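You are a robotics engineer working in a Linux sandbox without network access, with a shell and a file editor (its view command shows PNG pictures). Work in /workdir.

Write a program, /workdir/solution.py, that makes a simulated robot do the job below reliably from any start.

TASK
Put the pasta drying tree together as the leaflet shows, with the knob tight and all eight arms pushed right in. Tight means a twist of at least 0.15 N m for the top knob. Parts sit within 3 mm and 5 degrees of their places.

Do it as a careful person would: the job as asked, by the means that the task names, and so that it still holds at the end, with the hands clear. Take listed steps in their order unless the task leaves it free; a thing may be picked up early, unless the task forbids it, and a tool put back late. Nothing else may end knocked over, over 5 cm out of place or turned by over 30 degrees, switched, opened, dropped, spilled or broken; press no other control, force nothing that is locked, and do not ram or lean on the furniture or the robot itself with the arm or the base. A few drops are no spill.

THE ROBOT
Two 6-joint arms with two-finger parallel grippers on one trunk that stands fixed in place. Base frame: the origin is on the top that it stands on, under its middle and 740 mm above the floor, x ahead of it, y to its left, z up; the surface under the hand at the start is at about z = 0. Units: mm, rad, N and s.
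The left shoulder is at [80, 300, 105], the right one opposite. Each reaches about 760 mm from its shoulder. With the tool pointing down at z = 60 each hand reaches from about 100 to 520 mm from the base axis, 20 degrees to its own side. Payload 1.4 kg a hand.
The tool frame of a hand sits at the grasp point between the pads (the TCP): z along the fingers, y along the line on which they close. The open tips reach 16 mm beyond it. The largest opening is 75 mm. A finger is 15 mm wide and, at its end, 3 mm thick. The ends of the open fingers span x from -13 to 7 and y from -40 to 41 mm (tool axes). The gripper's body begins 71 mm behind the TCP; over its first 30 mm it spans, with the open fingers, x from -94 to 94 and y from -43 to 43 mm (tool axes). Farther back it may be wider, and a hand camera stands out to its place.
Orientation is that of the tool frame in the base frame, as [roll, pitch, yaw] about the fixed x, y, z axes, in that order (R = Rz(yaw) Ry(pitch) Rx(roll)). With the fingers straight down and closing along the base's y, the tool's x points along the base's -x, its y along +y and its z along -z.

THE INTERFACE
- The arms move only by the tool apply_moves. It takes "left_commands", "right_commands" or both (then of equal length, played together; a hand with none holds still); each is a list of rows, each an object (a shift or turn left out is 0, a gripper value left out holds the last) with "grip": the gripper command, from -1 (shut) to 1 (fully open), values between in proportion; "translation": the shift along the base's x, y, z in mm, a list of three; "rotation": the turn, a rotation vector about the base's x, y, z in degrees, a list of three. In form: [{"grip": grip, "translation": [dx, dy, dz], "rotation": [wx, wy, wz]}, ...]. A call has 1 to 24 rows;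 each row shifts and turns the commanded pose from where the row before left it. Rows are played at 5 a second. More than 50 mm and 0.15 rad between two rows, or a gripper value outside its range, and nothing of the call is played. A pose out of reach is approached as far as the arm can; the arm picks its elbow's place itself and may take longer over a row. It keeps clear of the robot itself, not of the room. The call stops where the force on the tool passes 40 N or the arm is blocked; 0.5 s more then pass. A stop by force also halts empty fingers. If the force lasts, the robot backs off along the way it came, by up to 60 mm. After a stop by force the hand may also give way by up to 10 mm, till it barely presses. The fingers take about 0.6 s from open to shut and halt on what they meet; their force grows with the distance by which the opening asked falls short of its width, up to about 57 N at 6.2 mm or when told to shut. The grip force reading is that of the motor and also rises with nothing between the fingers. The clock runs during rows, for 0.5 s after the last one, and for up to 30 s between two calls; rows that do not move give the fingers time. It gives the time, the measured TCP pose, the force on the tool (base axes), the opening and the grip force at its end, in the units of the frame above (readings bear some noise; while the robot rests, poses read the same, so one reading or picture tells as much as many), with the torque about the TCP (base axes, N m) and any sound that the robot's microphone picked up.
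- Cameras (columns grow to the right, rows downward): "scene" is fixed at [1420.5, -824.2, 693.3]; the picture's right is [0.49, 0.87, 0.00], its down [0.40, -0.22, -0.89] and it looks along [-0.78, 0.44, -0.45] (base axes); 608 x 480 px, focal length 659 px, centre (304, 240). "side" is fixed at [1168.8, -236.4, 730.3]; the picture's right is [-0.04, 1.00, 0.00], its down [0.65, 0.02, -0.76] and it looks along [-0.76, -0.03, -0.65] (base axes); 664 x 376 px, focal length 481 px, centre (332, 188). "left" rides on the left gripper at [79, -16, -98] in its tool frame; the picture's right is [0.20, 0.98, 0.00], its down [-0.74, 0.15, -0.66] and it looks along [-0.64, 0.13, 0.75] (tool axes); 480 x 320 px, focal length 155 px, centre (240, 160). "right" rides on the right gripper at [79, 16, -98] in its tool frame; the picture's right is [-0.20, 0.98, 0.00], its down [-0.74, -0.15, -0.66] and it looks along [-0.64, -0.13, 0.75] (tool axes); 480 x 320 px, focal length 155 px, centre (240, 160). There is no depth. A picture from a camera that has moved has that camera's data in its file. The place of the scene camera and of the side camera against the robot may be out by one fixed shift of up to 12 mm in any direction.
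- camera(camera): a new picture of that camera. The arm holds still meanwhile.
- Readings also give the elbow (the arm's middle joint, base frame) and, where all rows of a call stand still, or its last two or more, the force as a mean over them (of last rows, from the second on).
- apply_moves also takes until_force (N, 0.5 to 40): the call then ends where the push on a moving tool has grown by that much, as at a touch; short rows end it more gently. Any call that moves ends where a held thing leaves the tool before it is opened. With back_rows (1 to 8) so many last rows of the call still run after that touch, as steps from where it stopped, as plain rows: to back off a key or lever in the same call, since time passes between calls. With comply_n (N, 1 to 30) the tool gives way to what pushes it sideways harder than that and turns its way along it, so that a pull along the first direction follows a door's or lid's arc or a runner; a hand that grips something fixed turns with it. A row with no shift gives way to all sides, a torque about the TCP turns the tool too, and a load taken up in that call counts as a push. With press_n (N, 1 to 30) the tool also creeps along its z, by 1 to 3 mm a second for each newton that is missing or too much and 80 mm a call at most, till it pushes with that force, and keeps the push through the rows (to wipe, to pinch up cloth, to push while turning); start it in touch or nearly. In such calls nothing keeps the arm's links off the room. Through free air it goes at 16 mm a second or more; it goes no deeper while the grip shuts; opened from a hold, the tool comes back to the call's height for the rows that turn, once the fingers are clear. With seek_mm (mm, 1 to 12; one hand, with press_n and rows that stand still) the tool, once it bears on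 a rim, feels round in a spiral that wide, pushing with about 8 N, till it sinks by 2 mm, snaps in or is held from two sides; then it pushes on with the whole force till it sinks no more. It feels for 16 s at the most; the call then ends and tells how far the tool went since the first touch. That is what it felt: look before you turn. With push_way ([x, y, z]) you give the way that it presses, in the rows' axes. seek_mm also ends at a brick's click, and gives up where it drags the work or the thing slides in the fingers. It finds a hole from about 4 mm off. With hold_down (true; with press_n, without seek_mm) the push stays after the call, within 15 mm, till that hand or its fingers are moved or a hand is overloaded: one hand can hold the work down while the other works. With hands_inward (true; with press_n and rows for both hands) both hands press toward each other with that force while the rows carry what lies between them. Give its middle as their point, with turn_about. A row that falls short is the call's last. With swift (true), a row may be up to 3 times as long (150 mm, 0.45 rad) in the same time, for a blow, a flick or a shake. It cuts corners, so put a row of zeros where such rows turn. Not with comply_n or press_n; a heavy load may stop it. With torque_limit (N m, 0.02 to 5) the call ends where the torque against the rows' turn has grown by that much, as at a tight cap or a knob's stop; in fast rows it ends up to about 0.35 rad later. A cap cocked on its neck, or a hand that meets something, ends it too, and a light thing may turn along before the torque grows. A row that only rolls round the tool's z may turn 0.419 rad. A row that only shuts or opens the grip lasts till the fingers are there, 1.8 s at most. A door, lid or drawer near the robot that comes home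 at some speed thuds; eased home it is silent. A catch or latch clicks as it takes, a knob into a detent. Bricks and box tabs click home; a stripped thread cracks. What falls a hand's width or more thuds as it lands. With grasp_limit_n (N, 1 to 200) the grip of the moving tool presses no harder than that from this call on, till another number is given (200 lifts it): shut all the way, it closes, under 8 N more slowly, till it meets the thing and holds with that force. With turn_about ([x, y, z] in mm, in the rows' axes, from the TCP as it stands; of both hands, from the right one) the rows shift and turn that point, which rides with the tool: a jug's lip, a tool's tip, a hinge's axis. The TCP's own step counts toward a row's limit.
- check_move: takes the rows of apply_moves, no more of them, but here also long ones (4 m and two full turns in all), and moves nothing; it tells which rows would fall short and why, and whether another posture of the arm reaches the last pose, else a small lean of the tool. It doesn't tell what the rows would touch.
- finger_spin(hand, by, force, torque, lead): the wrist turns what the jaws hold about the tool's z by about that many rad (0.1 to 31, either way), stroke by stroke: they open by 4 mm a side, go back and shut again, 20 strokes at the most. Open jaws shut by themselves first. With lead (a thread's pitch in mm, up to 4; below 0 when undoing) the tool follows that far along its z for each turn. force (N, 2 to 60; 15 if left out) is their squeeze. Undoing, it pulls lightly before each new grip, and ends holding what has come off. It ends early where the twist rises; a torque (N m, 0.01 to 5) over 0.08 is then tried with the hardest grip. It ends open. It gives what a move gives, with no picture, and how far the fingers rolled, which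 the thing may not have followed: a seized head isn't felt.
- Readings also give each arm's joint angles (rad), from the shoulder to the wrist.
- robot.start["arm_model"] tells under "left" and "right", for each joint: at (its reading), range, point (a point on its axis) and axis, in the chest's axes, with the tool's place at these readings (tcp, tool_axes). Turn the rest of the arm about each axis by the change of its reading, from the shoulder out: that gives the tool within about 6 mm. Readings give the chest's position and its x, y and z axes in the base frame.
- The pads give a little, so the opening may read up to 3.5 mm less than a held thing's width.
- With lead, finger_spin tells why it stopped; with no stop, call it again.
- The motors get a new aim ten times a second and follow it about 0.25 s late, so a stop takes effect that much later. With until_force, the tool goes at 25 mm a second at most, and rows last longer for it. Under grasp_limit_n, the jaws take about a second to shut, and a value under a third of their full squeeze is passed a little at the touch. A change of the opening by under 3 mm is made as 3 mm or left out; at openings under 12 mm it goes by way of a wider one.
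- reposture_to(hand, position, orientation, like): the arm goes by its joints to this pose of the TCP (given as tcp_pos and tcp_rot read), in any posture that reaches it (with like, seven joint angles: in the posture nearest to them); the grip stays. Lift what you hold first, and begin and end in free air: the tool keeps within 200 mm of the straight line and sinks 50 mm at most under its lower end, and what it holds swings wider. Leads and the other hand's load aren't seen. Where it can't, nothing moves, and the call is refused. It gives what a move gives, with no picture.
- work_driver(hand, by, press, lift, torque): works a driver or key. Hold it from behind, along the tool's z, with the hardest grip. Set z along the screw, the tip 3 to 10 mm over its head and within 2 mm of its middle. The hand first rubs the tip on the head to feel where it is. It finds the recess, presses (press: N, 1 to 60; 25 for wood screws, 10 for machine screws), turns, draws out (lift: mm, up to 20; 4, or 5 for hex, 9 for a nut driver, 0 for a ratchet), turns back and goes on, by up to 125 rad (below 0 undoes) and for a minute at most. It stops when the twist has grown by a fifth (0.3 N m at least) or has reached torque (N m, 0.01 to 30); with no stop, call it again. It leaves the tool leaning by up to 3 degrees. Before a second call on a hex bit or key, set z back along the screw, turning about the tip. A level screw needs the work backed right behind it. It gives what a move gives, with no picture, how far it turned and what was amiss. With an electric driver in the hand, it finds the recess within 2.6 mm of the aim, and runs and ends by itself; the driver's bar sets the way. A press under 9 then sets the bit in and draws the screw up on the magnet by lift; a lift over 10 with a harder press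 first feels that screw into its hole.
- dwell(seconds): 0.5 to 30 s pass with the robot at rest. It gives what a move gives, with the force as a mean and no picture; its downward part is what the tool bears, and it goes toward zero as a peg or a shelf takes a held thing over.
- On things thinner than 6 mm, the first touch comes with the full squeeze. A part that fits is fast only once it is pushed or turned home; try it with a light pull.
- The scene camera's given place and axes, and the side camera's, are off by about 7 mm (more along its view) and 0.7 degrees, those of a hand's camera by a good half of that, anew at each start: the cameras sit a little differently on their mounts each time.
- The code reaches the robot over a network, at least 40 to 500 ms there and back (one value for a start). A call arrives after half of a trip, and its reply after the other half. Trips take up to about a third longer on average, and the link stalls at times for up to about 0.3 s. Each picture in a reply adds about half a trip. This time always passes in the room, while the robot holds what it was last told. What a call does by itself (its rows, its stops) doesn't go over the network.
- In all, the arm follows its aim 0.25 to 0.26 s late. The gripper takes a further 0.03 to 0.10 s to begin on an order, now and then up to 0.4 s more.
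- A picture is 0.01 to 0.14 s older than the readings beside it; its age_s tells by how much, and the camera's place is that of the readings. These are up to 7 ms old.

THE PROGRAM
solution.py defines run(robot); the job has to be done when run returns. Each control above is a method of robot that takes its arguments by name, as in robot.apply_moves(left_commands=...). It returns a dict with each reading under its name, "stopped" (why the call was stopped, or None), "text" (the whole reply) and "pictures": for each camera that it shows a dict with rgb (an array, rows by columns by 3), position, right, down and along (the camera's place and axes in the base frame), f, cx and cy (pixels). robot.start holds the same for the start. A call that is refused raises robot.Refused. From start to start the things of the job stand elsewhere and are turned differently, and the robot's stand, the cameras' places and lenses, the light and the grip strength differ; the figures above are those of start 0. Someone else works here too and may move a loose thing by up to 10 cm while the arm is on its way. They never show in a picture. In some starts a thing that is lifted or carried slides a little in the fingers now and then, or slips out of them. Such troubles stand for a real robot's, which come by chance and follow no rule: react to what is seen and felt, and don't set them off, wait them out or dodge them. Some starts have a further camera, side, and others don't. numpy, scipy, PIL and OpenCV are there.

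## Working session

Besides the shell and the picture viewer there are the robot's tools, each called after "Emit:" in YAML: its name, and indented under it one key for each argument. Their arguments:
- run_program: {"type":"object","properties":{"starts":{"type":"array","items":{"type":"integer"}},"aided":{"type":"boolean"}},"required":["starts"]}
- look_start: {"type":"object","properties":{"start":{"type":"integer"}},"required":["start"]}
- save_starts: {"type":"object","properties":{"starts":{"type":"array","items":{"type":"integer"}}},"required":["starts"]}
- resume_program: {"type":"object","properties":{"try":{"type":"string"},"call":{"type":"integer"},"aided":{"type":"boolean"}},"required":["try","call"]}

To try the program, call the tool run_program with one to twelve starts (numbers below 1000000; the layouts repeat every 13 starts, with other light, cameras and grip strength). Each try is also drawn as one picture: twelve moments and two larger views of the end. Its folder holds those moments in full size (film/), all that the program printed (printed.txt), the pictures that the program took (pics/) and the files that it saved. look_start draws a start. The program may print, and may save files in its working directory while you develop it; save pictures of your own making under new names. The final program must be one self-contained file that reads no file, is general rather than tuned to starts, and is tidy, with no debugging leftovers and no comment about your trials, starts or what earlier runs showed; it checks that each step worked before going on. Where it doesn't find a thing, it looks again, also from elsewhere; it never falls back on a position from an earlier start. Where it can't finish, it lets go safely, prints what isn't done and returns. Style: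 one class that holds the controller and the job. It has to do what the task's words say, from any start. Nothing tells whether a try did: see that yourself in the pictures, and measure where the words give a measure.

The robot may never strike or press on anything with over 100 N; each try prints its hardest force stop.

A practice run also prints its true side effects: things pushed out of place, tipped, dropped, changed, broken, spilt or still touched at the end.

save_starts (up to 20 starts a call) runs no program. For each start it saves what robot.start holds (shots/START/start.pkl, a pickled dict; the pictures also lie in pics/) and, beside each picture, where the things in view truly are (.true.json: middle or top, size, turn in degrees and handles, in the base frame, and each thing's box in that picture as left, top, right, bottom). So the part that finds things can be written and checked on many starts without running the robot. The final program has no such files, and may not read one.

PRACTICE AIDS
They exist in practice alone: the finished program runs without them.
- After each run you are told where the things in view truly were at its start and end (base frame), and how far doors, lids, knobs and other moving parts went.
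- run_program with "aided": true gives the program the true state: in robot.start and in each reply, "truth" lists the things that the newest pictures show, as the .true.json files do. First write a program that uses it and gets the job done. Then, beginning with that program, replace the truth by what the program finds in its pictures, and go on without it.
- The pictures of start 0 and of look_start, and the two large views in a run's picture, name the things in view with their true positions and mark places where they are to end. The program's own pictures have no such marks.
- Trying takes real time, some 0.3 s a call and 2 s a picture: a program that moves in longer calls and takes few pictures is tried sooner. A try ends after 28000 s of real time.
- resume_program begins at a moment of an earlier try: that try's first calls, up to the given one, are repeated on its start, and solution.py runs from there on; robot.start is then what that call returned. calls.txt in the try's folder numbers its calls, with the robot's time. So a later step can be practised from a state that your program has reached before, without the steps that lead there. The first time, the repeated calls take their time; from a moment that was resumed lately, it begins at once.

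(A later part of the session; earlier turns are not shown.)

```bash
cd /workdir; cat src/job.py
```

```text
    # ------------------------------------------------------------ choosing grasps

    BACK, UP = 58, 40 * EZ

    @staticmethod
    def gape(width, way=EZ):
        """The opening with which the fingers come to a thing of this width and leave it, by the way that it moves."""
        return min(75.0, width + (22 if width > 20 else 12 if unit(way)[2] > 0.5 else 34))

    def strain(self, hand, stages, opening, scene):
        """What it costs to pass through tool poses (stage, choice); infinite where it can't be done."""
        q = ik(hand, stages)
        spare = leeway(self.world.rough_readings(hand, stages)).min(0) / self.room.LEEWAY
        cost = np.where(spare > 0.6, 12 * ramp(spare, 5, 0) ** 3 + 25 * ramp(spare, 1, 0.6), np.inf)
        wrists = (stages @ pose(p=-TOOL))[..., :2, 3]
        own, other = (norm(wrists - BASE[side][:2]).min(0) for side in (hand, OTHER[hand]))
        cost += 4 * ramp(own, 150, 50) ** 2 + 14 * ramp(other, 150, 80) ** 2
        cost += 2 * ramp(q[..., 2].min(0), 55 * DEG, 20 * DEG) ** 2
        cost += 6 * ramp(np.abs(q[..., 4]).max(0), 55 * DEG, 85 * DEG) ** 2
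        for failed in self.room.shunned[hand]:
            cost += 5 * ramp(norm((q[0] - failed) * JOINT_REACH), 150, 30)
        room, balls = np.full(len(cost), np.inf), hand_balls(hand, opening)
        others = [self.world.arm_balls(OTHER[hand])] * (self.bracing == OTHER[hand])
        for stage in q:
            fit = np.isfinite(cost)
            if fit.any():
                room[fit] = np.minimum(room[fit], self.room.rooms(hand, stage[fit], balls, scene, others).min(1))
                cost[room < -2 - self.room.slack] = np.inf
        return cost + 5 * ramp(room, 12, 0) ** 2 + 25 * ramp(room, 2, -2) + 8 * ramp(room, -2, -10)

    def fitness(self, hand, tools, way, width, scene):
        """The cost of tool poses at which a part is taken or left. If it moves sideways, the camera has to lead."""
        sideways = unit(way)[2] < 0.5
        cost, leads = np.full(len(tools), np.inf), (tools[:, :3, 0] @ unit(way) <= -0.4) | ~sideways
        T = tools[leads]
        stages = np.array([T, T @ shift(z=-self.BACK), moved(T, way)])
        cost[leads] = self.strain(hand, stages, self.gape(width, way), scene)
        return cost + sideways * (3 * ramp(tools[:, :3, 2] @ unit(way), -0.35, 0.1) + 2 * tools[:, 2, 1] ** 2)

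    def rate(self, hand, part, places, way, scene):
        """For each grasp of a part: the least cost of having it at one of these places, from where it moves by
        way, and the grasp's symmetric twin that has this cost."""
        poses, widths, *_ = part.shape.grasps
        twins = part.shape.symmetries[:, None] @ poses
        tools = (np.reshape(places, (-1, 1, 1, 4, 4)) @ twins).reshape(-1, len(poses), 4, 4)
        cost = np.full(tools.shape[:2], np.inf)
        for width in np.unique(widths):
            chosen = (widths == width) & (tools[..., 2, 2] < 0.6)
            cost[chosen] = self.fitness(hand, tools[chosen], way, width, scene)
        return cost.min(0), twins[cost.argmin(0) % len(twins), np.arange(len(poses))]

    def rates(self, part, places, way=UP, scene=None):
        return {hand: self.rate(hand, part, places, way, scene or self.room.scene([part])) for hand in HANDS}

    def rates_here(self, part, scene=None):
        return self.rates(part, self.world.place(part), self.way_out(part), scene)

    def way_out(self, part):
        """The move that frees a part: out of its socket, or upward and, from the end of an arm's reach, nearer."""
        place = self.world.place(part)[:3, 3]
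        if part.parent and part.root().fitted:
            return 40 * unit((place - self.world.place(part.parent)[:3, 3]) * [1, 1, 0])
        inward = min((base - place for base in BASE.values()), key=norm)
        return self.UP + 20 * unit(inward) * (norm(inward) > 660 and not part.parent)

    @staticmethod
    def choose(part, start, goal):
        """The best grasp to take a part from one rated place to another: its cost, hand, pose, width and squaring."""
        _, widths, costs, squarings = part.shape.grasps
        totals = {hand: costs + start[hand][0] + goal[hand][0] for hand in HANDS}
        hand = min(totals, key=lambda hand: totals[hand].min())
        best = totals[hand].argmin()
        return totals[hand][best], hand, start[hand][1][best], widths[best], squarings[best]

    def twins(self, hand, goals, way):
        """Goals for the held part with their symmetric twins, and what each costs."""
        part = self.held[hand]
        goals = (np.reshape(goals, (-1, 1, 4, 4)) @ part.shape.symmetries).reshape(-1, 4, 4)
        return goals, self.fitness(hand, goals @ inv(part.pose), way, self.width[hand], self.room.scene([part]))

    def twin(self, hand, goals, way):
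        """That one of the goals and their twins which best suits the part as it is held."""
        goals, cost = self.twins(hand, goals, way)
        if np.isinf(cost.min()):
            raise Failure(f"the {self.held[hand].name} can't be put in its place as it is held")
        return goals[cost.argmin()]

    def spots(self, part, count):
        """Some poses in which a part could lie on the table, clear of everything and of the tree's site."""
        rng, room, shape, n = self.rng, self.room, part.shape, 4000
        spots = shift(rng.uniform(80, 620, n), rng.uniform(-700, 220, n)) @ rz(rng.uniform(0, 2 * np.pi, n))
        spots = spots @ np.array(shape.rests)[rng.integers(len(shape.rests), size=n)]
        centres, radii = carry(spots, shape.balls), shape.balls[:, 3]
        apart = np.minimum(room.lookup(room.table, centres[..., :2]), norm(centres - self.site[:3, 3]) - 125)
        for other, T in room.scene([part]):
            apart = np.minimum(apart, to_boxes(apply(inv(T), centres), other.boxes))
        return spots[np.argsort(-np.minimum((apart - radii).min(1), 30), kind='stable')[:count]]

    # ------------------------------------------------------------ taking and leaving

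    def fetch(self, part, goals, way=UP):
        """Gets a part into a hand that can take it to one of the goals. If need be it is laid down on the way, best
        far from the table's edge."""
        for hand, held in self.held.items():
            if held is part and self.twins(hand, goals, way)[1].min() < 20:
                return hand
            if held:
                self.put(hand, self.spots(held, 400))
        for fair in (14, 20, 26, 32):
            self.locate(part)
            start, goal = self.rates_here(part), self.rates(part, goals, way)
            direct, detours = self.choose(part, start, goal), []
            for spot in self.spots(part, 150) if direct[0] > fair else ():
                between = self.rates(part, spot)
                first = self.choose(part, start, between)
                extra = 5 + 4 * ramp(self.room.lookup(self.room.top, spot[None, :2, 3])[0], 200, 60)
                detours.append((first[0] + min(self.choose(part, between, goal)[0], 1000) + extra, first, spot))
                if detours[-1][0] < fair:
                    break
            cost, first, spot = min(detours, key=lambda detour: detour[0], default=(np.inf, None, None))
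            self.say('FETCH', part.name, 'direct %.1f' % direct[0], direct[1], 'detour %.1f' % cost, first and (round(first[0], 1), first[1], spot[:3, 3])) #D
            if min(direct[0], cost) > 2 * fair:
                self.scout(apply(self.world.place(part), part.shape.middle))
                self.room.slack = min(self.room.slack + 1, 8)
            elif direct[0] < cost:
                self.pick(direct[1], part, *direct[2:])
                return direct[1]
            else:
                self.pick(first[1], part, *first[2:])
                self.put(first[1], spot)
        raise Failure(f'there is no way to grasp the {part.name}')

    def take(self, hand, part, grasp, width, opening, force):
        """Closes the fingers on a part, with the tool at a pose in the part's frame."""
        world = self.world
        planned = world.place(part) @ grasp
        self.say('TAKE', hand, part.name, untwist(grasp) * U, ik(hand, planned) / DEG) #D
        self.grip(hand, opening)
        self.travel(hand, planned @ shift(z=-self.BACK), planned)
        if not self.expect(part, hand):
            part.strayed = not part.fitted
            raise Failure(f"the {part.name} doesn't show")
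        tool = world.place(part) @ grasp
        self.say('hover', untwist(inv(planned) @ tool) * U, np.sqrt(np.diag(world.doubt(part, hand))) * U) #D
        if gap(tool, planned)[0] > 15 or gap(tool, planned)[1] > 8 * DEG:
            raise Failure(f'the {part.name} has moved')
        try:
            self.approach(hand, tool, 24 * tool[:3, 2])
            self.expect(part, hand)
            miss, turn = gap(world.place(hand), world.place(part) @ grasp)
            self.say('at grasp', untwist(inv(world.place(hand)) @ world.place(part) @ grasp) * U) #D
            if miss > 12 or turn > 8 * DEG:
                raise Failure(f'the {part.name} has moved')
            self.home_in(hand, world.place(part) @ grasp, 0 if part.fitted else 3, 3.5, 4)
            if not width - 5 < self.grip(hand, 0, force) < width + 3:
                raise Failure(f'the fingers missed the {part.name}')
        except Failure:
            self.release(hand, opening)
            world.jog(part, 3)
            raise

    def pick(self, hand, part, grasp, width, squaring):
        """Takes a part and lifts it."""
        world, way = self.world, self.way_out(part)
        self.take(hand, part, grasp, width, self.gape(width, way), 8 if part.name == 'dowel' else 40)
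        world.hold(part, hand)
        part.pose, grasp = inv(squaring) @ part.pose, grasp @ squaring
        world.loosen(part, sigmas((0.7, 4, 0.7), (4, 1.5, 4)), world.place(hand))
        world.constrain(part, hand, grasp, world.place(hand), sigmas((np.inf, 0.4, np.inf), (0.5, np.inf, 0.5)))
        self.held[hand], self.width[hand] = part, width
        self.slide(hand, moved(world.place(hand), way))
        self.examine(hand)
        self.say('lifted', world.opening[hand], untwist(part.pose @ grasp) * U, np.sqrt(np.diag(world.doubt(part, hand))) * U) #D

    def examine(self, hand):
        """Finds how the held part sits in the fingers, where it may have slid."""
        part = self.held[hand]
        for scale in (0.5, 5, 12):
            self.world.jog(part, scale)
            if part in self.look(hand):
                return
        self.call('dwell', seconds=0.5)
        self.check_holds()
        if part.misses > 1:
            raise Failure(f"the {part.name} doesn't show in the fingers")

    def release(self, hand, opening):
        self.held[hand] = None
        self.grip(hand, opening)
        self.back_out(hand, self.world.place(hand) @ shift(z=-self.BACK))

    def put(self, hand, goals):
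        """Sets the held part down on the table, or just above it if the fingertips reach below the part."""
        world, part = self.world, self.held[hand]
        short = min(range(0, 21, 4), key=lambda up: 3 * up + self.twins(hand, moved(goals, up * EZ), self.UP)[1].min())
        goal = self.twin(hand, moved(goals, short * EZ), self.UP)
        self.travel(hand, moved(goal, self.UP) @ inv(part.pose), goal @ inv(part.pose))
        with suppress(Failure):
            self.examine(hand)
        self.check_holds()
        self.slide(hand, moved(goal, -1.5 * EZ) @ inv(part.pose))
        self.say('put', part.name, untwist(inv(goal) @ world.place(part)) * U) #D
        world.lay(part, moved(goal, -short * EZ), sigmas((4, 4, 0), (0, 0, 2.5)))
        self.release(hand, self.gape(self.width[hand]))
        self.expect(part, hand)

    # ------------------------------------------------------------ the feet, the post and what goes on it

    def choose_site(self):
        """Where the lower foot is to lie, and the parts that are in the way there. The tree mustn't come between
        an arm and the parts that it has to fetch, and the post should go in without being laid down again."""
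        world, room, post = self.world, self.room, self.world.part['post']
        x, y, yaw = grid(np.arange(200, 440, 15), np.arange(-280, 40, 15), circle(24)[:12])
        sites, foot = shift(x, y) @ rz(yaw), world.part['lower foot'].shape.balls[:, :3]
        cross = carry(sites, np.vstack([foot, apply(rz(np.pi / 2), foot)]))
        cost = np.hypot(x - 310, y + 100) / 20 + 100 * ramp(room.lookup(room.table, cross[..., :2]).min(1), 25, 5)
        nearness = {}
        for part in (part for part in world.parts if part.name != 'lower foot'):
            T, balls = world.place(part), cross[:, :len(foot) * (1 if part.name == 'upper foot' else 2)]
            nearness[part] = ramp(to_boxes(apply(inv(T), balls), part.shape.boxes).min(1), 40, 20)
            cost += (8 if part.name in world.part else 100) * nearness[part]
            if part.name not in ('upper foot', 'post', 'dowel'):
                nearer = min(BASE.values(), key=lambda base: norm(base - T[:3, 3]))
                reach = to_segment(sites[:, :3, 3], nearer, T[:3, 3])
                cost += 12 * ramp(reach, 230 if part.name == 'rack' else 150, 50) ** 2
        start, totals = self.rates_here(post), {}
        for i in np.argsort(cost)[:150]:
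            goal = self.rates(post, sites[i] @ shift(z=2))
            totals[i] = cost[i] + min(self.choose(post, start, goal)[0], 12 + min(goal['right'][0].min(), 12))
        best = min(totals, key=totals.get)
        self.say('site', totals[best], x[best], y[best], yaw[best] / DEG, [(p.name, n[best]) for p, n in nearness.items() if n[best]]) #D
        return sites[best], [part for part, near in nearness.items() if near[best] > 0.5]

    def lay_foot(self):
        """Clears a site that both arms reach well, and lays the lower foot there."""
        world, foot = self.world, self.world.part['lower foot']
        for body in world.bodies:
            if body.shape:
                self.locate(body)
        self.site, blockers = self.choose_site()
        for part in blockers:
            spots = self.spots(part, 40)
            self.put(self.fetch(part, spots), spots)
        self.put(self.fetch(foot, self.site), self.site)
        foot.fitted = True

    def watch(self, hand, points, tools, near, liking):
        """Brings the other hand's camera to where it shows these points, if it can. Gives the cameras that do."""
        watched = self.view(OTHER[hand], points, near, near + 130, liking, [self.arm_at(hand, tools)])
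        return [hand] + [OTHER[hand]] * watched

    def confirm(self, base, cameras, planned, tool):
        """Makes sure that the part on which the held one is to go is still there: tool has to give the planned pose."""
        if not self.expect(base, *cameras):
            self.look(*2 * self.overheads)
        miss, turn = gap(planned, tool())
        if miss > 25 or turn > 15 * DEG or not base.root().known:
            raise Failure(f'the {base.name} has moved')

    def mate(self, hand, joint, seat):
        """Lowers the held part into a twin of its seat, watched by both hands. Where it sticks, it is lifted a little,
        lined up anew and tried a little to one side. Gives the cameras that show it."""
        world, part, base = self.world, self.held[hand], self.world.part[joint.base]
        nose = (joint.mouth - joint.depth) * EZ
        tip, above, home = apply(inv(seat), nose), joint.clear + 12, min(3.5, 0.8 * joint.depth)

        def tool(height, aside=0j):
            return world.place(base) @ moved(seat, (aside.real, aside.imag, height)) @ inv(part.pose)

        def offset():
            return apply(inv(world.place(base)) @ world.place(part), tip) - nose

        def lower(aim, aside):
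            """Goes down, in short steps while the part lags. Gives the height at which it stops."""
            height, step = aim, 11
            for count in range(16):
                aim -= step
                self.ease(hand, tool(aim, aside))
                sunk, height = height - offset()[2], offset()[2]
                self.say('  eased', round(aim), np.round(aside, 1), offset(), self.reply[hand + '_ft_force']) #D
                if height < 0.7 * home or (count and sunk < 2):
                    break
                step = min(18 if sunk > step - 3.5 else 6, height + 4)
            world.jog(base, 0.5)
            world.jog(part, 0.5)
            self.look(*cameras)
            self.say('  looked', offset()) #D
            return offset()[2]

        planned = tool(above)
        self.travel(hand, planned, tool(0))
        self.examine(hand)
        mouth = apply(world.place(base), np.outer(joint.mouth + np.array([-12, 0, 12]), EZ))
        own = unit(world.place(world.cameras[hand])[:3, 3] - mouth[1])
        cameras = self.watch(hand, mouth, [tool(joint.depth), tool(0), tool(above)], 130,
                             lambda away: -3 * (away @ own) ** 2 - 2 * away[:, 2] ** 2)
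        self.confirm(base, cameras, planned, partial(tool, above))
        self.say('MATE', part.name, cameras, offset(), ik(hand, tool(0)) / DEG) #D
        try:
            height = joint.depth
            self.slide(hand, tool(above), tool(height + 5))
            sight = complex(*apply(inv(world.place(base)), world.place(world.cameras[cameras[-1]])[:3, 3])[:2])
            for aside in self.ASIDE * sight / abs(sight):
                self.centre(hand, partial(tool, height + 5, aside), tip, EZ, cameras)
                height = lower(height + 5, aside)
                if height < home:
                    return cameras
                height = min(height, joint.depth + 2)
                self.slide(hand, moved(world.place(hand), 4 * EZ), tool(height + 5))
            raise Failure(f"the {part.name} doesn't go in")
        except Failure:
            if self.held[hand]:
                self.back_out(hand, tool(above))
            else:
                self.seat(part, joint, [hand])
            raise

    def seat(self, part, joint, cameras):
        """Leaves a part in its seat, and makes sure that it stays there."""
        world, hand = self.world, cameras[0]
        world.reset(part, world.part[joint.base], joint.seat, sigmas(0.5, 0.7),
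                    scatter(sigmas((0.25, 0.25, 0.05), joint.play)))
        self.release(hand, self.gape(self.width[hand]))
        world.jog(part, 0.5)
        if part not in self.look(*cameras) and part not in self.look_at(apply(world.place(part), part.shape.middle)):
            self.expect(part, *HANDS)
        self.say('SEATED', part.name, part.misses, untwist(inv(joint.seat) @ part.pose) * U, self.true(part.name)) #D
        part.fitted = True

    def fit(self, name):
        world, joint = self.world, self.JOINTS[name]
        part, base, way = world.part[name], world.part[joint.base], (joint.clear + 12) * EZ
        self.locate(base)
        hand = self.fetch(part, world.place(base) @ joint.seat, way)
        seat = inv(world.place(base)) @ self.twin(hand, world.place(base) @ joint.seat, way)
        self.seat(part, joint, self.mate(hand, joint, seat))
```

```bash
cd /workdir; for f in tmp/f10.txt tmp/f6.txt tmp/f9.txt; do echo "== $f"; tail -n 5 $f; done; pgrep -af fake.py
```

```text
== tmp/f10.txt
== 10 cpu 315 robot 1578 site 305 -100 75[] | lower foot:r 4.1 | upper foot:r 4.3 | post:r 4.3 | pale hub:r 14.3/12.4 | pale hub:r 0.5 | collar:r 6.2 | dark hub:r 5.9 | knob:r 11.4 | first turn 13 | TIGHTEN left 24 -11.8 | TIGHTEN right 18 -11.8 | arc 24 | Pp1<7 28 | dowel:l 6.8 | Pp0<6 28 | dowel:l 6.9 | Pp3<0 28 | dowel:r 8.4 | unwatched dowel | Pp2<1 28 | dowel:r 11.0 | Pd0<4 27 | dowel:l 4.5 | unwatched dowel | Pd2<5 27 | dowel:l 4.8 | Pd3<2 27 | dowel:r 27.3/44.3 | Pd1<3 10 | dowel:r 10.0 | cr | cr
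== tmp/f6.txt
== tmp/f9.txt
== 9 cpu 181 robot 1663 site 290 -130 14[] | lower foot:r 4.0 | upper foot:r 4.1 | post:r 4.8 | pale hub:r 7.1 | collar:r 9.7 | dark hub:l inf/11.2 | dark hub:r 0.1 | knob:r 6.4 | first turn 11 | TIGHTEN left 24 1.8 | TIGHTEN right 20 -13.5 | arc 20 | Pp3<3 13 | dowel:l 5.4 | Pp1<2 13 | dowel:l 6.9 | Pp2<4 11 | dowel:r 3.8 | Pp0<5 10 | dowel:r 6.2 | Pd3<1 11 | dowel:l 7.1 | Pd1<0 12 | dowel:l 8.0 | Pd0<6 7 | dowel:r 6.7 | Pd2<7 7 | dowel:r 7.3 | cr | cr
17821 timeout 560 ./py tmp/fake.py 6
```

```bash
cd /workdir; cat src/knob.py src/arms.py
```

```text
    # ------------------------------------------------------------ the knob

    KNOB_HOME, KNOB_GAPE, STEP = 292, 56, 5 * DEG
    KNOB_GRASPS = shift(z=22) @ ry(np.pi - np.arange(50, 95, 10) * DEG)
    TIGHT, DRAG = 0.25, 0.10  # N m: the twist aimed for, and the least that the wrists' friction adds to its reading

    def arc(self, hand, axis, grasps):
        """The tool poses, in clockwise order, of the grasp that can go farthest round an upright axis."""
        count = round(2 * np.pi / self.STEP)
        tools = axis @ rz(-circle(count))[:, None] @ grasps
        flat, scene = tools.reshape(-1, 4, 4), self.room.scene([self.world.part['knob']])
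        cost = self.strain(hand, np.array([flat, moved(flat, 22 * EZ)]), self.KNOB_GAPE, scene)
        runs = np.zeros((2 * count, len(grasps)), int)
        for i, row in enumerate(np.tile(cost.reshape(count, -1) < max(4, cost.min() + 3), (2, 1))):
            runs[i] = (runs[i - 1] + 1) * row
        end, best = np.unravel_index(runs.argmax(), runs.shape)
        return tools[np.arange(end - min(runs.max(), 26) + 1, end + 1) % count, best]

    def start_knob(self):
        """Sets the knob on its stud and gives it a first turn."""
        world, joint = self.world, self.JOINTS['knob']
        knob, post = world.part['knob'], world.part['post']
        self.locate(post)
        top = world.place(post) @ joint.seat
        hand = self.fetch(knob, top, 22 * EZ)
        arc = self.arc(hand, top, inv(knob.pose)[None])
        ends = np.array([arc @ shift(z=-self.BACK)])
        arc = arc[:1 + np.flatnonzero(np.isfinite(self.strain(hand, ends, self.KNOB_GAPE, None))).max(initial=-1)][-13:]
        self.say('first turn', len(arc)) #D
        if len(arc) < 5:
            self.put(hand, self.spots(knob, 400))
            raise Failure("the knob can't be turned as it is held")
        seats = inv(world.place(post)) @ arc @ knob.pose
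        cameras = self.mate(hand, joint, seats[0])
        with suppress(Failure):
            self.slide(hand, *(world.place(post) @ moved(seats[1:], -2 * EZ) @ inv(knob.pose)))
        self.seat(knob, joint, cameras)

    def brace(self, hand, reserved):
        """The best grasp for holding the post still, clear of reserved balls, and its cost."""
        post = self.world.part['post']
        poses, _, costs, _ = post.shape.grasps
        grasps = (post.shape.symmetries[:, None] @ poses).reshape(-1, 4, 4)
        tools = self.world.place(post) @ grasps
        cost = np.tile(costs, 4) + self.fitness(hand, tools, 0.1 * EZ, 28, self.room.scene([post]))
        if (fit := np.isfinite(cost)).any():
            cost[fit] -= 0.3 * self.room.rooms(hand, ik(hand, tools[fit]), hand_balls(hand, 50), None, [reserved])[:, 3]
        return cost.min(), grasps[cost.argmin()]

    def tighten(self):
        """Screws the knob down with one hand while the other holds the post."""
        world, knob, plans = self.world, self.world.part['knob'], []
        self.locate(knob)
        for hand in HANDS:
            if len(arc := self.arc(hand, world.place(knob), self.KNOB_GRASPS)):
                cost, grasp = self.brace(OTHER[hand], self.arm_at(hand, arc[::3]))
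                plans.append((cost + 150 / len(arc) + 3 * len(self.room.shunned[hand]), hand, grasp))
                self.say('TIGHTEN', hand, len(arc), cost) #D
        cost, hand, grasp = min(plans, key=lambda plan: plan[0], default=(np.inf, None, None))
        if np.isinf(cost):
            raise Failure('there is no way to turn the knob')
        self.grip(hand, self.KNOB_GAPE)
        self.park(hand)
        self.take(OTHER[hand], world.part['post'], grasp, 28, 50, 40)
        self.bracing = OTHER[hand]
        try:
            self.visit_knob(hand)
        finally:
            self.bracing = None
            self.release(OTHER[hand], 50)
            world.jog(knob)
        self.tight = True

    def visit_knob(self, hand):
        """Brings the fingers round the knob, screws it down and takes them away again."""
        world, knob = self.world, self.world.part['knob']
        arc = inv(world.place(knob)) @ self.arc(hand, world.place(knob), self.KNOB_GRASPS)
        self.say('arc', len(arc)) #D
        if len(arc) < 6:
            self.working = hand, self.posture(hand)
            raise Failure('there is no room to turn the knob')
        middle = len(arc) // 2
        entries = np.array([moved(arc[middle] @ shift(z=-back), up * EZ) for back, up in ((30, 30), (0, 40), (50, 0))])
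        entry = entries[self.strain(hand, world.place(knob) @ entries[None], 75, self.room.scene()).argmin()]
        self.travel(hand, world.place(knob) @ entry, world.place(knob) @ arc[middle])
        world.jog(knob)
        self.expect(knob, hand)
        try:
            self.slide(hand, *(world.place(knob) @ np.array([entry, *arc[middle::-1]])))
            self.screw(hand, arc)
        finally:
            self.grip(hand, self.KNOB_GAPE)
            at = gap(world.place(knob) @ arc, world.place(hand))[1].argmin()
            way = arc[np.linspace(at, middle, abs(at - middle) + 1).astype(int)]
            self.back_out(hand, *(world.place(knob) @ np.array([*way, entry])))

    def screw(self, hand, arc):
        """Turns the knob stroke by stroke, from the arc's start, until both wrists feel that it is tight."""
        world, knob = self.world, self.world.part['knob']
        drags, hard = [self.DRAG], 0
        for _ in range(round(10 * 2 * np.pi / self.STEP / (len(arc) - 1))):
            world.jog(knob, 0.5)
            world.loosen(knob, sigmas((0, 0, 0.1), 0))
            self.expect(knob, hand)
            self.realign(hand)
            self.home_in(hand, world.place(knob) @ arc[0], 2.5, 3.5, 4.5)
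            self.say(' stroke', untwist(inv(world.place(knob) @ arc[0]) @ world.place(hand)) * U, knob.pose[:3, 3], self.true('knob')) #D
            if not 29 < self.grip(hand, 0, 45 if hard < 2 else 200) < 37:
                if world.opening[hand] < 20 and knob.misses > 1:
                    world.lose(knob)
                raise Failure('the fingers missed the knob')
            down = knob.pose[2, 3] < self.KNOB_HOME + 1.8
            for stretch in np.array_split(arc[1:], len(arc) // 6 if down or hard else 1):
                self.slide(hand, *(world.place(knob) @ stretch), pace=30)
                reading = (self.reply[hand + '_moment'][2] - self.reply[OTHER[hand] + '_moment'][2]) / 2
                torque = reading - max(self.DRAG, np.median(drags))
                self.say('   twist %.2f' % torque, self.reply[hand + '_moment'][2], self.reply[OTHER[hand] + '_moment'][2], self.reply[hand + '_ft_force']) #D
                if (down or hard > 1) and torque > (self.TIGHT if hard < 5 else 0.7 * self.TIGHT):
                    return
            self.grip(hand, self.KNOB_GAPE)
            if torque > 0.1:
                hard += 1
            else:
                drags.append(reading)
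            knob.pose[2, 3] = max(knob.pose[2, 3] - (len(arc) - 1) * self.STEP / (2 * np.pi), self.KNOB_HOME - 0.3)
            self.slide(hand, *(world.place(knob) @ arc[-2::-1]), pace=40)
        raise Failure("the knob doesn't get tight")

    # ------------------------------------------------------------ the arms of the tree

    SOCKETS = rz(circle(4)) @ shift(29, 0, 13) @ ry(np.pi / 2)  # at the mouth, with z outward and x downward
    DEPTH = 17

    def mouth(self, socket):
        return self.world.place(self.world.part[socket[0]]) @ self.SOCKETS[socket[1]]

    def aim_at(self, socket):
        """The pose of a dowel that is right in a socket, and the way out of there."""
        mouth = self.mouth(socket)
        return mouth @ shift(z=85 - self.DEPTH), 40 * mouth[:3, 2]

    def transfers(self, goals, starts):
        """What it costs to get a dowel to each rated goal from each rated start, directly or by way of the table."""
        leaving, taking = ([min(50, *(cost.min() for cost, _ in rated.values())) for rated in some]
                           for some in (goals, starts))
        direct = [[self.choose(self.world.dowels[0], start, goal)[0] for start in starts] for goal in goals]
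        return np.minimum(direct, 40 + np.add.outer(leaving, taking))

    def pair(self):
        """The dowel and the socket to take next, such that those left over suit one another even if they come last."""
        world = self.world
        sockets = [socket for socket, dowel in self.arms.items() if not dowel]
        due = [socket for socket in sockets if socket[0] == sockets[0][0]]
        for hand, dowel in self.held.items():
            if dowel:
                return dowel, min(due, key=lambda socket: self.twins(hand, *self.aim_at(socket))[1].min())
        dowels = [dowel for dowel in world.dowels if not dowel.fitted]
        for dowel in dowels:
            self.locate(dowel)

        def crowd(filled):
            return self.room.scene(dowels) + [(dowel.shape, self.aim_at(socket)[0]) for socket in filled]

        def rates_last(socket):
            others = set(due if socket in due else sockets) - {socket}
            return self.rates(dowels[0], *self.aim_at(socket), crowd(others))
        now = self.transfers([self.rates(dowels[-1], *self.aim_at(socket)) for socket in due],
                             [self.rates_here(loose) for loose in dowels])
        last = self.transfers([rates_last(socket) for socket in sockets],
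                              [self.rates_here(loose, crowd(sockets)) for loose in dowels])
        last += 6 * ramp(np.array([norm((world.place(loose) - self.site)[:2, 3]) for loose in dowels]), 350, 150)

        def total(choice):
            rest = np.delete(np.delete(last, choice[0], 0), choice[1], 1)
            return now[choice] + 0.7 * rest[linear_sum_assignment(rest)].sum()
        i, j = min(np.ndindex(now.shape), key=total)
        self.say('PAIR', sockets[i], world.dowels.index(dowels[j]), '%.1f' % now[i, j], last[linear_sum_assignment(last)].round()) #D
        return dowels[j], sockets[i]

    def add_arm(self):
        self.locate(self.world.part['post'])
        dowel, socket = self.pair()
        self.plant(self.fetch(dowel, *self.aim_at(socket)), socket)

    def plant(self, hand, socket):
        """Pushes the held dowel into a socket, following the tree as it gives way, until it goes no deeper."""
        world, dowel, hub = self.world, self.held[hand], self.world.part[socket[0]]
        mouth = self.mouth(socket)
        seat = inv(mouth) @ self.twin(hand, *self.aim_at(socket))
        tip, lift = apply(inv(seat), -self.DEPTH * EZ), 0.6

        def tool(depth):
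            return self.mouth(socket) @ moved(seat, (-lift * (depth < 9), 0, self.DEPTH - depth)) @ inv(dowel.pose)

        def offset():
            """How far the dowel's tip is above, beside and inside the mouth."""
            return apply(inv(self.mouth(socket)) @ world.place(dowel), tip) * [-1, 1, -1]

        def look():
            world.jog(hub, 0.9)
            world.jog(dowel, 0.4)
            self.look(*cameras)
            self.say('  pushed', offset(), self.truth_in(hub, self.SOCKETS[socket[1]])) #D
            return offset()[2]

        def push():
            """Pushes from just before the mouth. True if the tip gets to the bottom."""
            start, before = self.mouth(socket), 0
            self.ease(hand, tool(5))
            for count in range(11):
                depth = look()
                short, given = self.DEPTH - depth, -(inv(start) @ self.mouth(socket))[2, 3]
                self.say('   given %.1f' % given) #D
                if (short < 0.7 and given > 2) or (short < 2 and depth - before < 1 and given > 6):
                    return True
                if given > 20 or (depth < 0 and (given > 12 or count > 3)):
                    break
                goal, before = tool(depth + np.clip(13 - given, 1, 6)), depth
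                self.slide(hand, blend(world.place(hand), goal, np.array(0.45)))
                self.settle(hand, goal, 0.8)
            return False

        def insert():
            for _ in range(3):
                self.slide(hand, tool(-8))
                self.centre(hand, partial(tool, -8), tip, mouth[:3, 2], cameras)
                sag = self.sag[hand].copy()
                try:
                    if push():
                        return
                finally:
                    self.sag[hand] = sag
                self.slide(hand, moved(world.place(hand), (20 + max(offset()[2], 0)) * mouth[:3, 2]))
                look()
            raise Failure("an arm doesn't go right in")

        planned = tool(-30)
        self.travel(hand, planned, tool(25))
        self.examine(hand)
        across = unit(np.cross(world.place(world.cameras[hand])[:3, 3] - mouth[:3, 3], mouth[:3, 2]))
        cameras = self.watch(hand, apply(mouth, np.outer((2, 14, 40), EZ)),
                             [tool(-30), tool(25), tool(20) @ shift(z=-self.BACK)], 110,
                             lambda away: 3 * (away @ across) ** 2 - 3 * (away @ mouth[:3, 2] - 0.45) ** 2)
        self.confirm(hub, cameras, planned, partial(tool, -30))
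        self.say('PLANT', hand, socket, cameras, offset(), ik(hand, tool(0)) / DEG) #D
        try:
            self.slide(hand, tool(-24))
            insert()
        except Failure:
            if self.held[hand]:
                self.back_out(hand, tool(-30))
            world.jog(hub)
            raise
        pivot = self.SOCKETS[socket[1]] @ shift(z=-8)
        world.reset(dowel, hub, pivot @ ry(3 * DEG) @ shift(z=93 - self.DEPTH), sigmas((0.2, 0.2, 1.5), 0.1),
                    scatter(sigmas((0, 0, 0.3), (0.3, 0.3, 0)), shift(z=-76)))
        world.loosen(dowel, sigmas(0, (1, 1, 0)), world.place(hub) @ pivot)
        self.release(hand, self.gape(12, mouth[:3, 2]))
        world.jog(hub)
        self.expect(dowel, *cameras)
        self.say('PLANTED', socket, '%.1f' % self.depth(socket, dowel), self.truth_in(hub, self.SOCKETS[socket[1]])) #D
        self.arms[socket], dowel.fitted, self.checked = dowel, True, False

    def depth(self, socket, dowel):
        return -(inv(self.mouth(socket)) @ self.world.place(dowel) @ shift(z=-85))[2, 3]

    def check_arms(self):
        """Looks at each arm once more. It may have swung in its socket; if it is gone or has crept out, it has to be
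        put in again."""
        world = self.world
        for dowel in self.arms.values():
            world.loosen(dowel, sigmas((0, 0, 2.5), 0))
        seen = Counter()
        for socket, dowel in self.arms.items():
            for _ in range(4):
                if seen[dowel] < 2:
                    world.loosen(dowel, sigmas(0, (2, 0.5, 0)), self.mouth(socket) @ shift(z=-8))
                    seen.update(self.look_at(apply(self.mouth(socket), 70 * EZ), 170, 300))
        for socket, dowel in self.arms.items():
            self.say('CHECK', socket, seen[dowel], dowel.misses, '%.1f' % self.depth(socket, dowel), self.truth_in(world.part[socket[0]], self.SOCKETS[socket[1]])) #D
            gone = not seen[dowel] and dowel.misses > 1
            if gone or self.depth(socket, dowel) < self.DEPTH - 3.7:
                self.arms[socket], dowel.fitted = None, False
            if gone:
                world.lose(dowel)
        self.checked = True

    # ------------------------------------------------------------ the job

    def todo(self):
        """The steps that aren't done yet, in the leaflet's order."""
        part = self.world.part
        steps = [('look over the table', self.explored, self.explore),
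                 ('lay the lower foot', part['lower foot'].fitted, self.lay_foot)]
        steps += [(f'fit the {name}', part[name].fitted, self.start_knob if name == 'knob' else partial(self.fit, name))
                  for name in self.JOINTS]
        steps += [('tighten the knob', self.tight, self.tighten)]
        steps += [(f'push in arm {i + 1}', i < sum(map(bool, self.arms.values())), self.add_arm) for i in range(8)]
        steps += [('check the arms', self.checked, self.check_arms)]
        return [(name, step) for name, done, step in steps if not done]

    def recover(self):
        """Gets the arms out of the way after a failure, and takes a fresh look."""
        world = self.world
        if self.working:
            self.room.shunned[self.working[0]].append(self.working[1])
        self.call('dwell', seconds=1)
        with suppress(Failure):
            self.check_holds()
        if self.explored:
            for hand in HANDS:
                with suppress(Failure):
                    self.park(hand)
            self.look(*world.cameras)

    def finish(self):
        """Puts down what is still held and draws both arms back."""
        for hand in HANDS if self.explored else ():
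            for _ in range(3):
                with suppress(Failure):
                    if self.held[hand]:
                        self.put(hand, self.spots(self.held[hand], 400))
                    self.park(hand)
                    break

    def assemble(self):
        tries, failure = Counter(), None
        while (todo := self.todo()) and tries[todo[0][0]] < self.TRIES:
            name, step = todo[0]
            tries[name] += 1
            self.say('STEP', name, tries[name]) #D
            try:
                if failure:
                    self.recover()
                self.working = None
                step()
                self.room.forgive()
                failure = None
            except Failure as error:
                failure = error
                self.say('FAILURE', error) #D
        self.finish()
        if todo:
            print(f"Not done: {', '.join(name for name, _ in todo)}.", f'At the last try {failure}.' if failure else '')


def run(robot):
    Assembler(robot).assemble()
```

```bash
cd /workdir; cat src/world.py
```

```text
# ---------------------------------------------------------------- what is known of the world

class Body:
    """A part or a camera. Its pose is held relative to its parent: the table (None), a hand or another body."""

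    def __init__(self, name, shape, T, parent, state):
        self.name, self.shape, self.pose, self.parent, self.state = name, shape, T, parent, state
        self.play = np.zeros((6, 6))
        self.found = self.fitted = self.strayed = self.haunts = False
        self.misses = 0

    @property
    def known(self):
        return self.found and self.misses < 2

    def stack(self):
        """The body and those that it rests on."""
        return [self] + (self.parent.stack() if isinstance(self.parent, Body) else [])

    def root(self):
        return self.stack()[-1]


class World:
    """A Kalman filter over the errors of the arms, the cameras' mounts and the places of the parts."""

    # An arm's errors: its mount, and for each joint an offset, flex, play and an unforeseeable rest; link lengths.
    MOUNT, OFFSET, FLEX, PLAY, SLOP, LENGTHS = (slice(6 * i, 6 * i + 6) for i in range(6))
    SLOP_SIGMA = np.array([0.12, 0.08, 0.08, 0.12, 0.15, 0.2]) * DEG
    ARM_SIGMA = np.r_[sigmas(2.5, 0.25), np.array([1, 1.5, 1.5, 2, 2, 2]) * DEG, np.full(6, 1e-4 * DEG),
                      np.full(6, 0.15 * DEG), SLOP_SIGMA, np.full(6, 0.7)]

    def __init__(self, start, rng):
        self.rng = rng
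        self.cov = np.diag(np.tile(self.ARM_SIGMA, 2) ** 2)
        stand = np.vstack([np.vstack([adjoint(pose(p=-BASE[hand])), np.zeros((30, 6))]) for hand in HANDS])
        self.cov += stand @ np.diag(sigmas(2, (0.8, 0.8, 0.1)) ** 2) @ stand.T
        self.errors = {hand: np.zeros(36) for hand in HANDS}
        self.joints = {hand: ik(hand, read_pose(start, hand)) for hand in HANDS}
        self.opening = {hand: start[hand + '_gripper_width'] for hand in HANDS}
        self.bodies, self.cameras, self.mounts, self.hints = [], {}, {}, {}
        self.table_tones, self.calibrations = {}, dict.fromkeys(HANDS, 0)
        for name, shot in sorted(start['pictures'].items(), key=lambda item: item[0] in HANDS):
            T = Picture(shot).pose
            if name in HANDS:
                self.mounts[name] = inv(read_pose(start, name)) @ T
                self.cameras[name] = self.add(name, None, self.mounts[name], sigmas((2.7, 2.7, 4.5), 0.3), name)
            else:
                self.cameras[name] = self.add(name, None, T, sigmas((8, 8, 12), 0.6))
        self.part = {name: self.add(name, shape) for name, shape in (
            ('lower foot', foot_shape(False)), ('upper foot', foot_shape(True)), ('post', post_shape()),
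            ('pale hub', hub_shape('pale', 0)), ('collar', collar_shape()),
            ('dark hub', hub_shape('dark', np.pi / 4)), ('knob', knob_shape()))}
        dowel, racks = dowel_shape(), [self.add('rack', rack_shape()) for _ in range(2)]
        self.dowels = [self.add('dowel', dowel, shift(x, 0, 18) @ rx(np.pi / 2), sigmas((0.5, 0.3, 1.5), 0.3), rack)
                       for rack in racks for x in (-48, -16, 16, 48)]

    def add(self, name, shape, T=np.eye(4), sigma=np.zeros(6), parent=None):
        body = Body(name, shape, T, parent, slice(len(self.cov), len(self.cov) + 6))
        self.cov = np.pad(self.cov, (0, 6))
        self.cov[body.state, body.state] = body.play = scatter(sigma)
        self.bodies.append(body)
        return body

    @property
    def parts(self):
        """The things whose place is known."""
        return [body for body in self.bodies if body.root().found]

    @staticmethod
    def arm_state(hand):
        return slice(0, 36) if hand == 'left' else slice(36, 72)

    def mount(self, hand):
        """The move by which an arm's base is off."""
        base = pose(p=BASE[hand])
        return base @ twist(self.errors[hand][self.MOUNT]) @ inv(base)

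    def arm(self, hand, q):
        """The tool's true pose at these readings, and how it moves with each of the arm's errors."""
        e, load = self.errors[hand], weight_torques(chain(hand, q))
        lean = np.tanh(load / 50)
        links = LINKS.copy()
        stretched = ((1, 0), (2, 0), (2, 2), (3, 0), (3, 2), (4, 2))
        links[tuple(zip(*stretched))] += e[self.LENGTHS]
        base, mount = pose(p=BASE[hand]), self.mount(hand)
        bent = q + e[self.OFFSET] + e[self.FLEX] * load + e[self.PLAY] * lean + e[self.SLOP]
        frames = [mount @ F for F in chain(hand, bent, links)]
        turns = screws(frames)
        slides = np.array([np.r_[frames[i - 1][:3, axis], 0, 0, 0] for i, axis in stretched]).T
        return frames[-1], np.hstack([adjoint(mount @ base), turns, turns * load, turns * lean, turns, slides])

    def readings_for(self, hand, T):
        """The joint readings at which the tool truly has this pose."""
        q = wanted = ik(hand, T)
        for _ in range(3):
            q = q + wanted - ik(hand, self.arm(hand, q)[0])
        return q

    def rough_readings(self, hand, tools):
        """The same for many poses at once, allowing only for the largest errors."""
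        return ik(hand, inv(self.mount(hand)) @ tools) - self.errors[hand][self.OFFSET]

    def place(self, thing):
        """The pose of a body or a hand in the base frame."""
        if thing is None:
            return np.eye(4)
        if thing in HANDS:
            return self.arm(thing, self.joints[thing])[0]
        return self.place(thing.parent) @ thing.pose

    def sway(self, thing):
        """The small move, in the base frame, that each error in the state gives a body or a hand."""
        if isinstance(thing, Body):
            J = self.sway(thing.parent)
            J[:, thing.state] = adjoint(self.place(thing))
            return J
        J = np.zeros((6, len(self.cov)))
        if thing:
            J[:, self.arm_state(thing)] = self.arm(thing, self.joints[thing])[1]
        return J

    def relative(self, body, to):
        """How the errors move a body against another thing, in the body's own frame."""
        return adjoint(inv(self.place(body))) @ (self.sway(body) - self.sway(to))

    def doubt(self, body, to=None):
        H = self.relative(body, to)
        return H @ self.cov @ H.T

    def read(self, hand, q):
        """Takes new joint readings. The farther a joint has gone, the less is known of its slop."""
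        change = np.abs(q - self.joints[hand])
        kept = np.exp(-change / 0.3 - 0.25 * np.tanh(change / (0.4 * DEG)))
        rows = np.arange(72)[self.arm_state(hand)][self.SLOP]
        self.errors[hand][self.SLOP] *= kept
        self.cov[rows] *= kept[:, None]
        self.cov[:, rows] *= kept
        self.cov[rows, rows] += self.SLOP_SIGMA ** 2 * (1 - kept ** 2)
        self.joints[hand] = q

    def loosen(self, body, sigma, frame=None):
        """Allows for an unknown move of a body, in its own axes or about another frame."""
        about = np.eye(4) if frame is None else inv(self.place(body)) @ frame
        self.cov[body.state, body.state] += scatter(sigma, about)

    def jog(self, body, scale=1.0):
        """Allows for a nudge, by which a body and those that it rests on have moved within their play."""
        for link in body.stack():
            self.cov[link.state, link.state] += link.play * (scale if link is body.root() else min(scale, 1.5)) ** 2

    def hold(self, body, hand):
        """Lets a body move with a hand from now on."""
        H = self.relative(body, hand)
        body.pose, body.parent = inv(self.place(hand)) @ self.place(body), hand
        self.cov[body.state] = H @ self.cov
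        self.cov[:, body.state] = self.cov @ H.T
        body.play = scatter(sigmas((1, 0.1, 1), (0.4, 1.5, 0.4)), inv(body.pose))
        body.found, body.fitted = True, False

    def reset(self, body, parent, T, sigma, play):
        """Forgets where a body was and puts it at a pose relative to a parent."""
        body.pose, body.parent, body.play, body.found, body.misses = T, parent, play, True, 0
        self.cov[body.state] = 0
        self.cov[:, body.state] = 0
        self.loosen(body, sigma)

    def lay(self, body, T, sigma):
        """Takes a body to lie on the table at about this pose."""
        level, body.haunts = pose(p=apply(T, body.shape.middle)), False
        self.reset(body, None, T, sigmas(0.2, 0.1), scatter(sigmas((1, 1, 0), (0, 0, 0.7)), inv(T) @ level))
        self.loosen(body, sigma, level)

    def lose(self, body):
        """Gives up a body's place, and so that of all that rests on it. If it rested on another, it may still be
        there, and stays an obstacle until it is found."""
        body.haunts = isinstance(body.parent, Body)
        self.reset(body, None, self.place(body), np.zeros(6), body.play)
        body.found, body.fitted, body.strayed = False, False, True

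    def correct(self, H, information, pull):
        """A Kalman step for a measurement of H times the errors, in information form."""
        spread = self.cov @ H.T
        gain = spread @ np.linalg.inv(np.eye(len(H)) + information @ H @ spread)
        step = gain @ pull
        self.cov -= gain @ information @ spread.T
        self.cov = (self.cov + self.cov.T) / 2
        for hand in HANDS:
            self.errors[hand] += step[self.arm_state(hand)]
        for body in self.bodies:
            body.pose = body.pose @ twist(step[body.state])

    def constrain(self, body, to, frame, wanted, sigma):
        """Takes it as known that a frame on a body has the wanted pose, in the axes with a finite sigma."""
        T = self.place(body) @ frame
        information = np.diag(1 / sigma ** 2)
        self.correct(adjoint(inv(frame)) @ self.relative(body, to), information, information @ untwist(inv(T) @ wanted))

    def arm_balls(self, hand):
        return arm_balls(chain(hand, ik(hand, self.place(hand))), hand_balls(hand, self.opening[hand]))

    def screen(self, name, without=(), camera=None):
        """A test of which points in a camera's frame are hidden from it by the robot or by parts."""
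        arms = [hand for hand in HANDS if camera is None or hand != name]
        camera = self.place(self.cameras[name]) if camera is None else camera
        eye, fingers = camera[:3, 3], 2 * len(FINGER_BALLS)
        covers = [(part.shape, inv(self.place(part)), -0.3) for part in self.parts if part not in without]
        covers += [(fingers_shape(round(self.opening[hand], 1)),
                    self.cameras[hand].pose @ inv(camera) if hand == name else inv(self.place(hand)),
                    1.2 if hand == name else 2.5) for hand in HANDS if hand not in without]
        balls = np.vstack([STAND_BALLS] + [np.column_stack(self.arm_balls(hand))[fingers:] for hand in arms])
        centres, radii = balls[:, :3], balls[:, 3]
        apart = norm(centres - eye) > radii + 25

        def hidden(points):
            points = apply(camera, points)
            mask = (to_segment(centres[apart], eye, points) < radii[apart]).any(1)
            for shape, back, grow in covers:
                mask[~mask] = shape.hides(apply(back, eye), apply(back, points[~mask]), grow)
            return mask
        return hidden

    def shows(self, hand, tool, points):
        """The share of the points that a hand's camera would have in view, or in front of it, from a tool pose."""
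        camera = tool @ self.cameras[hand].pose
        seen = apply(inv(camera), points)
        within = (np.abs(seen[:, 0]) < 1.35 * seen[:, 2]) & (np.abs(seen[:, 1]) < 0.93 * seen[:, 2])
        return np.mean(within & ~self.screen(hand, camera=camera)(seen - 24 * unit(seen)))

    def covered(self, name, picture):
        """The pixels in which the robot sees itself."""
        return picture.covered(self.screen(name, self.parts), 4)

    def develop(self, name, shot):
        """Makes a picture ready for matching, and takes the arm's readings from it. Until a camera has had a good
        look at the table, the least red tone just in front of the robot is taken for the table's."""
        picture = Picture(shot)
        if name in HANDS:
            self.read(name, ik(name, picture.pose @ inv(self.mounts[name])))
        count, tones = self.table_tones.get(name, (1000, (-0.19, -0.17, 4.8)))
        if count < 15000:
            near = norm(picture.on_plane(self.place(self.cameras[name])) - [170, -170]) < 270
            shown = picture.tones[near & ~self.covered(name, picture) & (picture.tones[..., 2] > 3.7)]
            table = shown[shown[:, 0] < np.percentile(shown[:, 0], 25) + 0.05] if len(shown) else shown
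            if len(table) > count:
                self.table_tones[name] = count, tones = len(table), np.median(table, 0)
        picture.classify(tones)
        return picture

    def take(self, H, fit, X, floor):
        """Corrects the filter by a fit, allowing for errors that all its edges have in common."""
        view = adjoint(inv(X))
        distance = norm(X[:3, 3])
        common = np.diag(floor ** 2) + view @ np.diag(sigmas((0, 0, 0.003 * distance), 0.04) ** 2) @ view.T
        soften = np.linalg.inv(np.eye(6) + fit[2] @ common)
        self.correct(H, soften @ fit[2], soften @ fit[3])

    def see_fingers(self, hand, picture):
        """Learns how a hand's camera sits from where it shows the fingers."""
        camera = self.cameras[hand]
        H, X = -adjoint(inv(self.place(hand))) @ (self.sway(camera) - self.sway(hand)), inv(camera.pose)
        fit = match(picture, fingers_shape(round(self.opening[hand], 1)), X, H @ self.cov @ H.T,
                    self.screen(hand, [hand]), self.rng)
        if fit and fit[1] > 0.7:
            self.take(H, fit, X, sigmas(1.2, 0.6))
            self.calibrations[hand] += 1

    def together(self, parts):
        """The shape of some parts as they lie, in the first one's frame."""
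        back = inv(self.place(parts[0]))
        return Group([(part.shape, back @ self.place(part)) for part in parts]) if parts[1:] else parts[0].shape

    def family(self, root):
        """A body and all that rests on it."""
        return [root] + [body for body in self.bodies if root in body.stack()[1:]]

    def see_parts(self, name, picture, parts, share=0.6, length=20, floor=sigmas(0.15, 0.15)):
        """Matches parts as one, and takes the fit if that share of their edges is found. Gives the share found,
        or None if too little is in view."""
        camera, T = self.cameras[name], self.place(parts[0])
        X = inv(self.place(camera)) @ T
        H = adjoint(inv(T)) @ (np.mean([self.sway(part) for part in parts], 0) - self.sway(camera))
        fit = match(picture, self.together(parts), X, H @ self.cov @ H.T + scatter(sigmas(0.2, 0.2)),
                    self.screen(name, parts), self.rng)
        self.fits[parts[0] if len(parts) < 2 or parts[0].name == 'rack' and floor[0] < 1 else self.cameras[name]] = fit and (round(fit[1], 2), round(fit[4])) #D
        if not fit or fit[4] < max(length, 45 * (fit[1] <= share)):
            return None
        if fit[1] > share:
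            self.take(H, fit, X, floor)
        return fit[1]

    def see(self, name, picture):
        """Corrects the filter by all that a picture shows, the clearest things first. Gives the parts seen."""
        if name in HANDS and self.calibrations[name] < 3 and self.opening[name] > 70:
            self.see_fingers(name, picture)
        camera = self.cameras[name]
        back = inv(self.place(camera))

        def rank(part):
            seen = apply(back @ self.place(part), part.shape.edges[::9, 0])
            shown = (seen[:, 2] > 20) & picture.inside(picture.project(seen))
            return np.sum(shown / np.maximum(norm(seen), 80) ** 2) * (0.1 if part.name == 'dowel' else 1)

        def blur(part):
            H = adjoint(shift(*-part.shape.middle))[:3] @ self.relative(part, camera)
            distance = norm(apply(back @ self.place(part), part.shape.middle))
            return picture.f * np.sqrt(np.trace(H @ self.cov @ H.T)) / distance
        self.fits, self.events = {}, [] #D
        ranks = {part: rank(part) for part in self.parts}
        shown = sorted((part for part in ranks if ranks[part] > 0), key=ranks.get, reverse=True)
        lying = [part for part in shown if part.root().parent is None]
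        unsure = min(map(blur, lying), default=0)
        if unsure > 1.2 and (self.see_parts(name, picture, lying, 0.5, 150, sigmas(2, 0.5)) or 0) <= 0.5 and unsure > 5:
            return set()
        self.unsure = unsure #D
        racks = list(dict.fromkeys(part.parent for part in lying if part.root().name == 'rack'))
        groups = [self.family(rack) for rack in racks]
        groups = [[part] for part in shown if part.name != 'dowel'] + groups + [[p] for p in shown if p.name == 'dowel']
        shares = {group[0]: self.see_parts(name, picture, group) for group in groups}
        for group in groups:
            part = group[0]
            if shares[part] is not None and shares[part] <= 0.6 and part.parent not in racks:
                cov = self.cov.copy()
                was, first = self.place(part), self.fits[part] #D
                self.jog(part, 4)
                if (self.see_parts(name, picture, group, 0.75, 50 + 40 * len(group)) or 0) > 0.75:
                    shares[part] = 1
                    self.events.append(('nudged', part.name, first, self.fits[part], untwist(inv(was) @ self.place(part)) * U)) #D
                else:
                    self.cov = cov
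            if shares[part] is not None:
                part.misses = 0 if shares[part] > 0.6 else part.misses + (shares[part] < 0.45)
        self.discover(name, picture)
        return {part for part in shares if (shares[part] or 0) > 0.6}

    def finder(self, name, picture, sought):
        camera, J = self.cameras[name], self.sway(self.cameras[name])
        return Finder(picture, self.place(camera), J @ self.cov @ J.T, self.screen(name, sought))

    def discover(self, name, picture):
        """Looks for what isn't found, or is missed at its place, among the patches that nothing known explains."""
        roots = [body for body in self.bodies if body.shape and body.parent is None]
        sought = [body for body in roots if not body.known]
        if not sought:
            return
        camera = self.cameras[name]
        unsure = [part for root in sought for part in self.family(root)]
        finder = partial(self.finder, name, picture, unsure)
        kinds = {'dowel': self.dowels[0].shape,
                 **{body.name: self.together(self.family(body)) for body in roots + sought[::-1]}}
        self.hints[name] = []
        for outline, tone in list(finder().patches([(p.shape, self.place(p)) for p in self.parts if p not in unsure])):
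            kind, T, fit = finder().identify(outline, tone, kinds, self.rng) or (None, None, None)
            body = next((body for body in sought if body.name == kind), None)
            if body:
                self.events.append(('found', kind, round(fit[1], 2), body.found, apply(T, kinds[kind].middle))) #D
                self.lay(body, T, Finder.ANYWHERE)
                self.take(self.relative(body, camera), fit, inv(self.place(camera)) @ T, sigmas(0.5, 0.5))
                sought.remove(body)
            else:
                self.hints[name].append(finder().ground(centroid(outline), 15))
```

```bash
cd /workdir; sleep 120; cat tmp/f6.txt; pgrep -af fake.py
```

```text
== 6 cpu 430 robot 1594 site 305 -100 75[] | lower foot:r 4.1 | upper foot:r 4.3 | post:r 4.3 | pale hub:r 13.8 | collar:r 10.4 | dark hub:r 5.7 | knob:l inf/inf | cl | cl | cl | cl | knob:l 11.4 | first turn 10 | TIGHTEN left 24 -11.8 | TIGHTEN right 18 -11.8 | arc 24 | Pp0<3 43 | dowel:r 9.7 | Pp1<2 30 | dowel:r 9.3 | Pp3<4 43 | dowel:l 6.7 | Pp2<5 16 | dowel:l 6.7 | Pd2<7 19 | dowel:l 3.9 | unwatched dowel | Pd3<6 18 | dowel:r 8.2 | Pd0<1 16 | dowel:r 15.1/69.8 | Pd1<0 16 | dowel:r 15.8/43.6 | cr | cr
```

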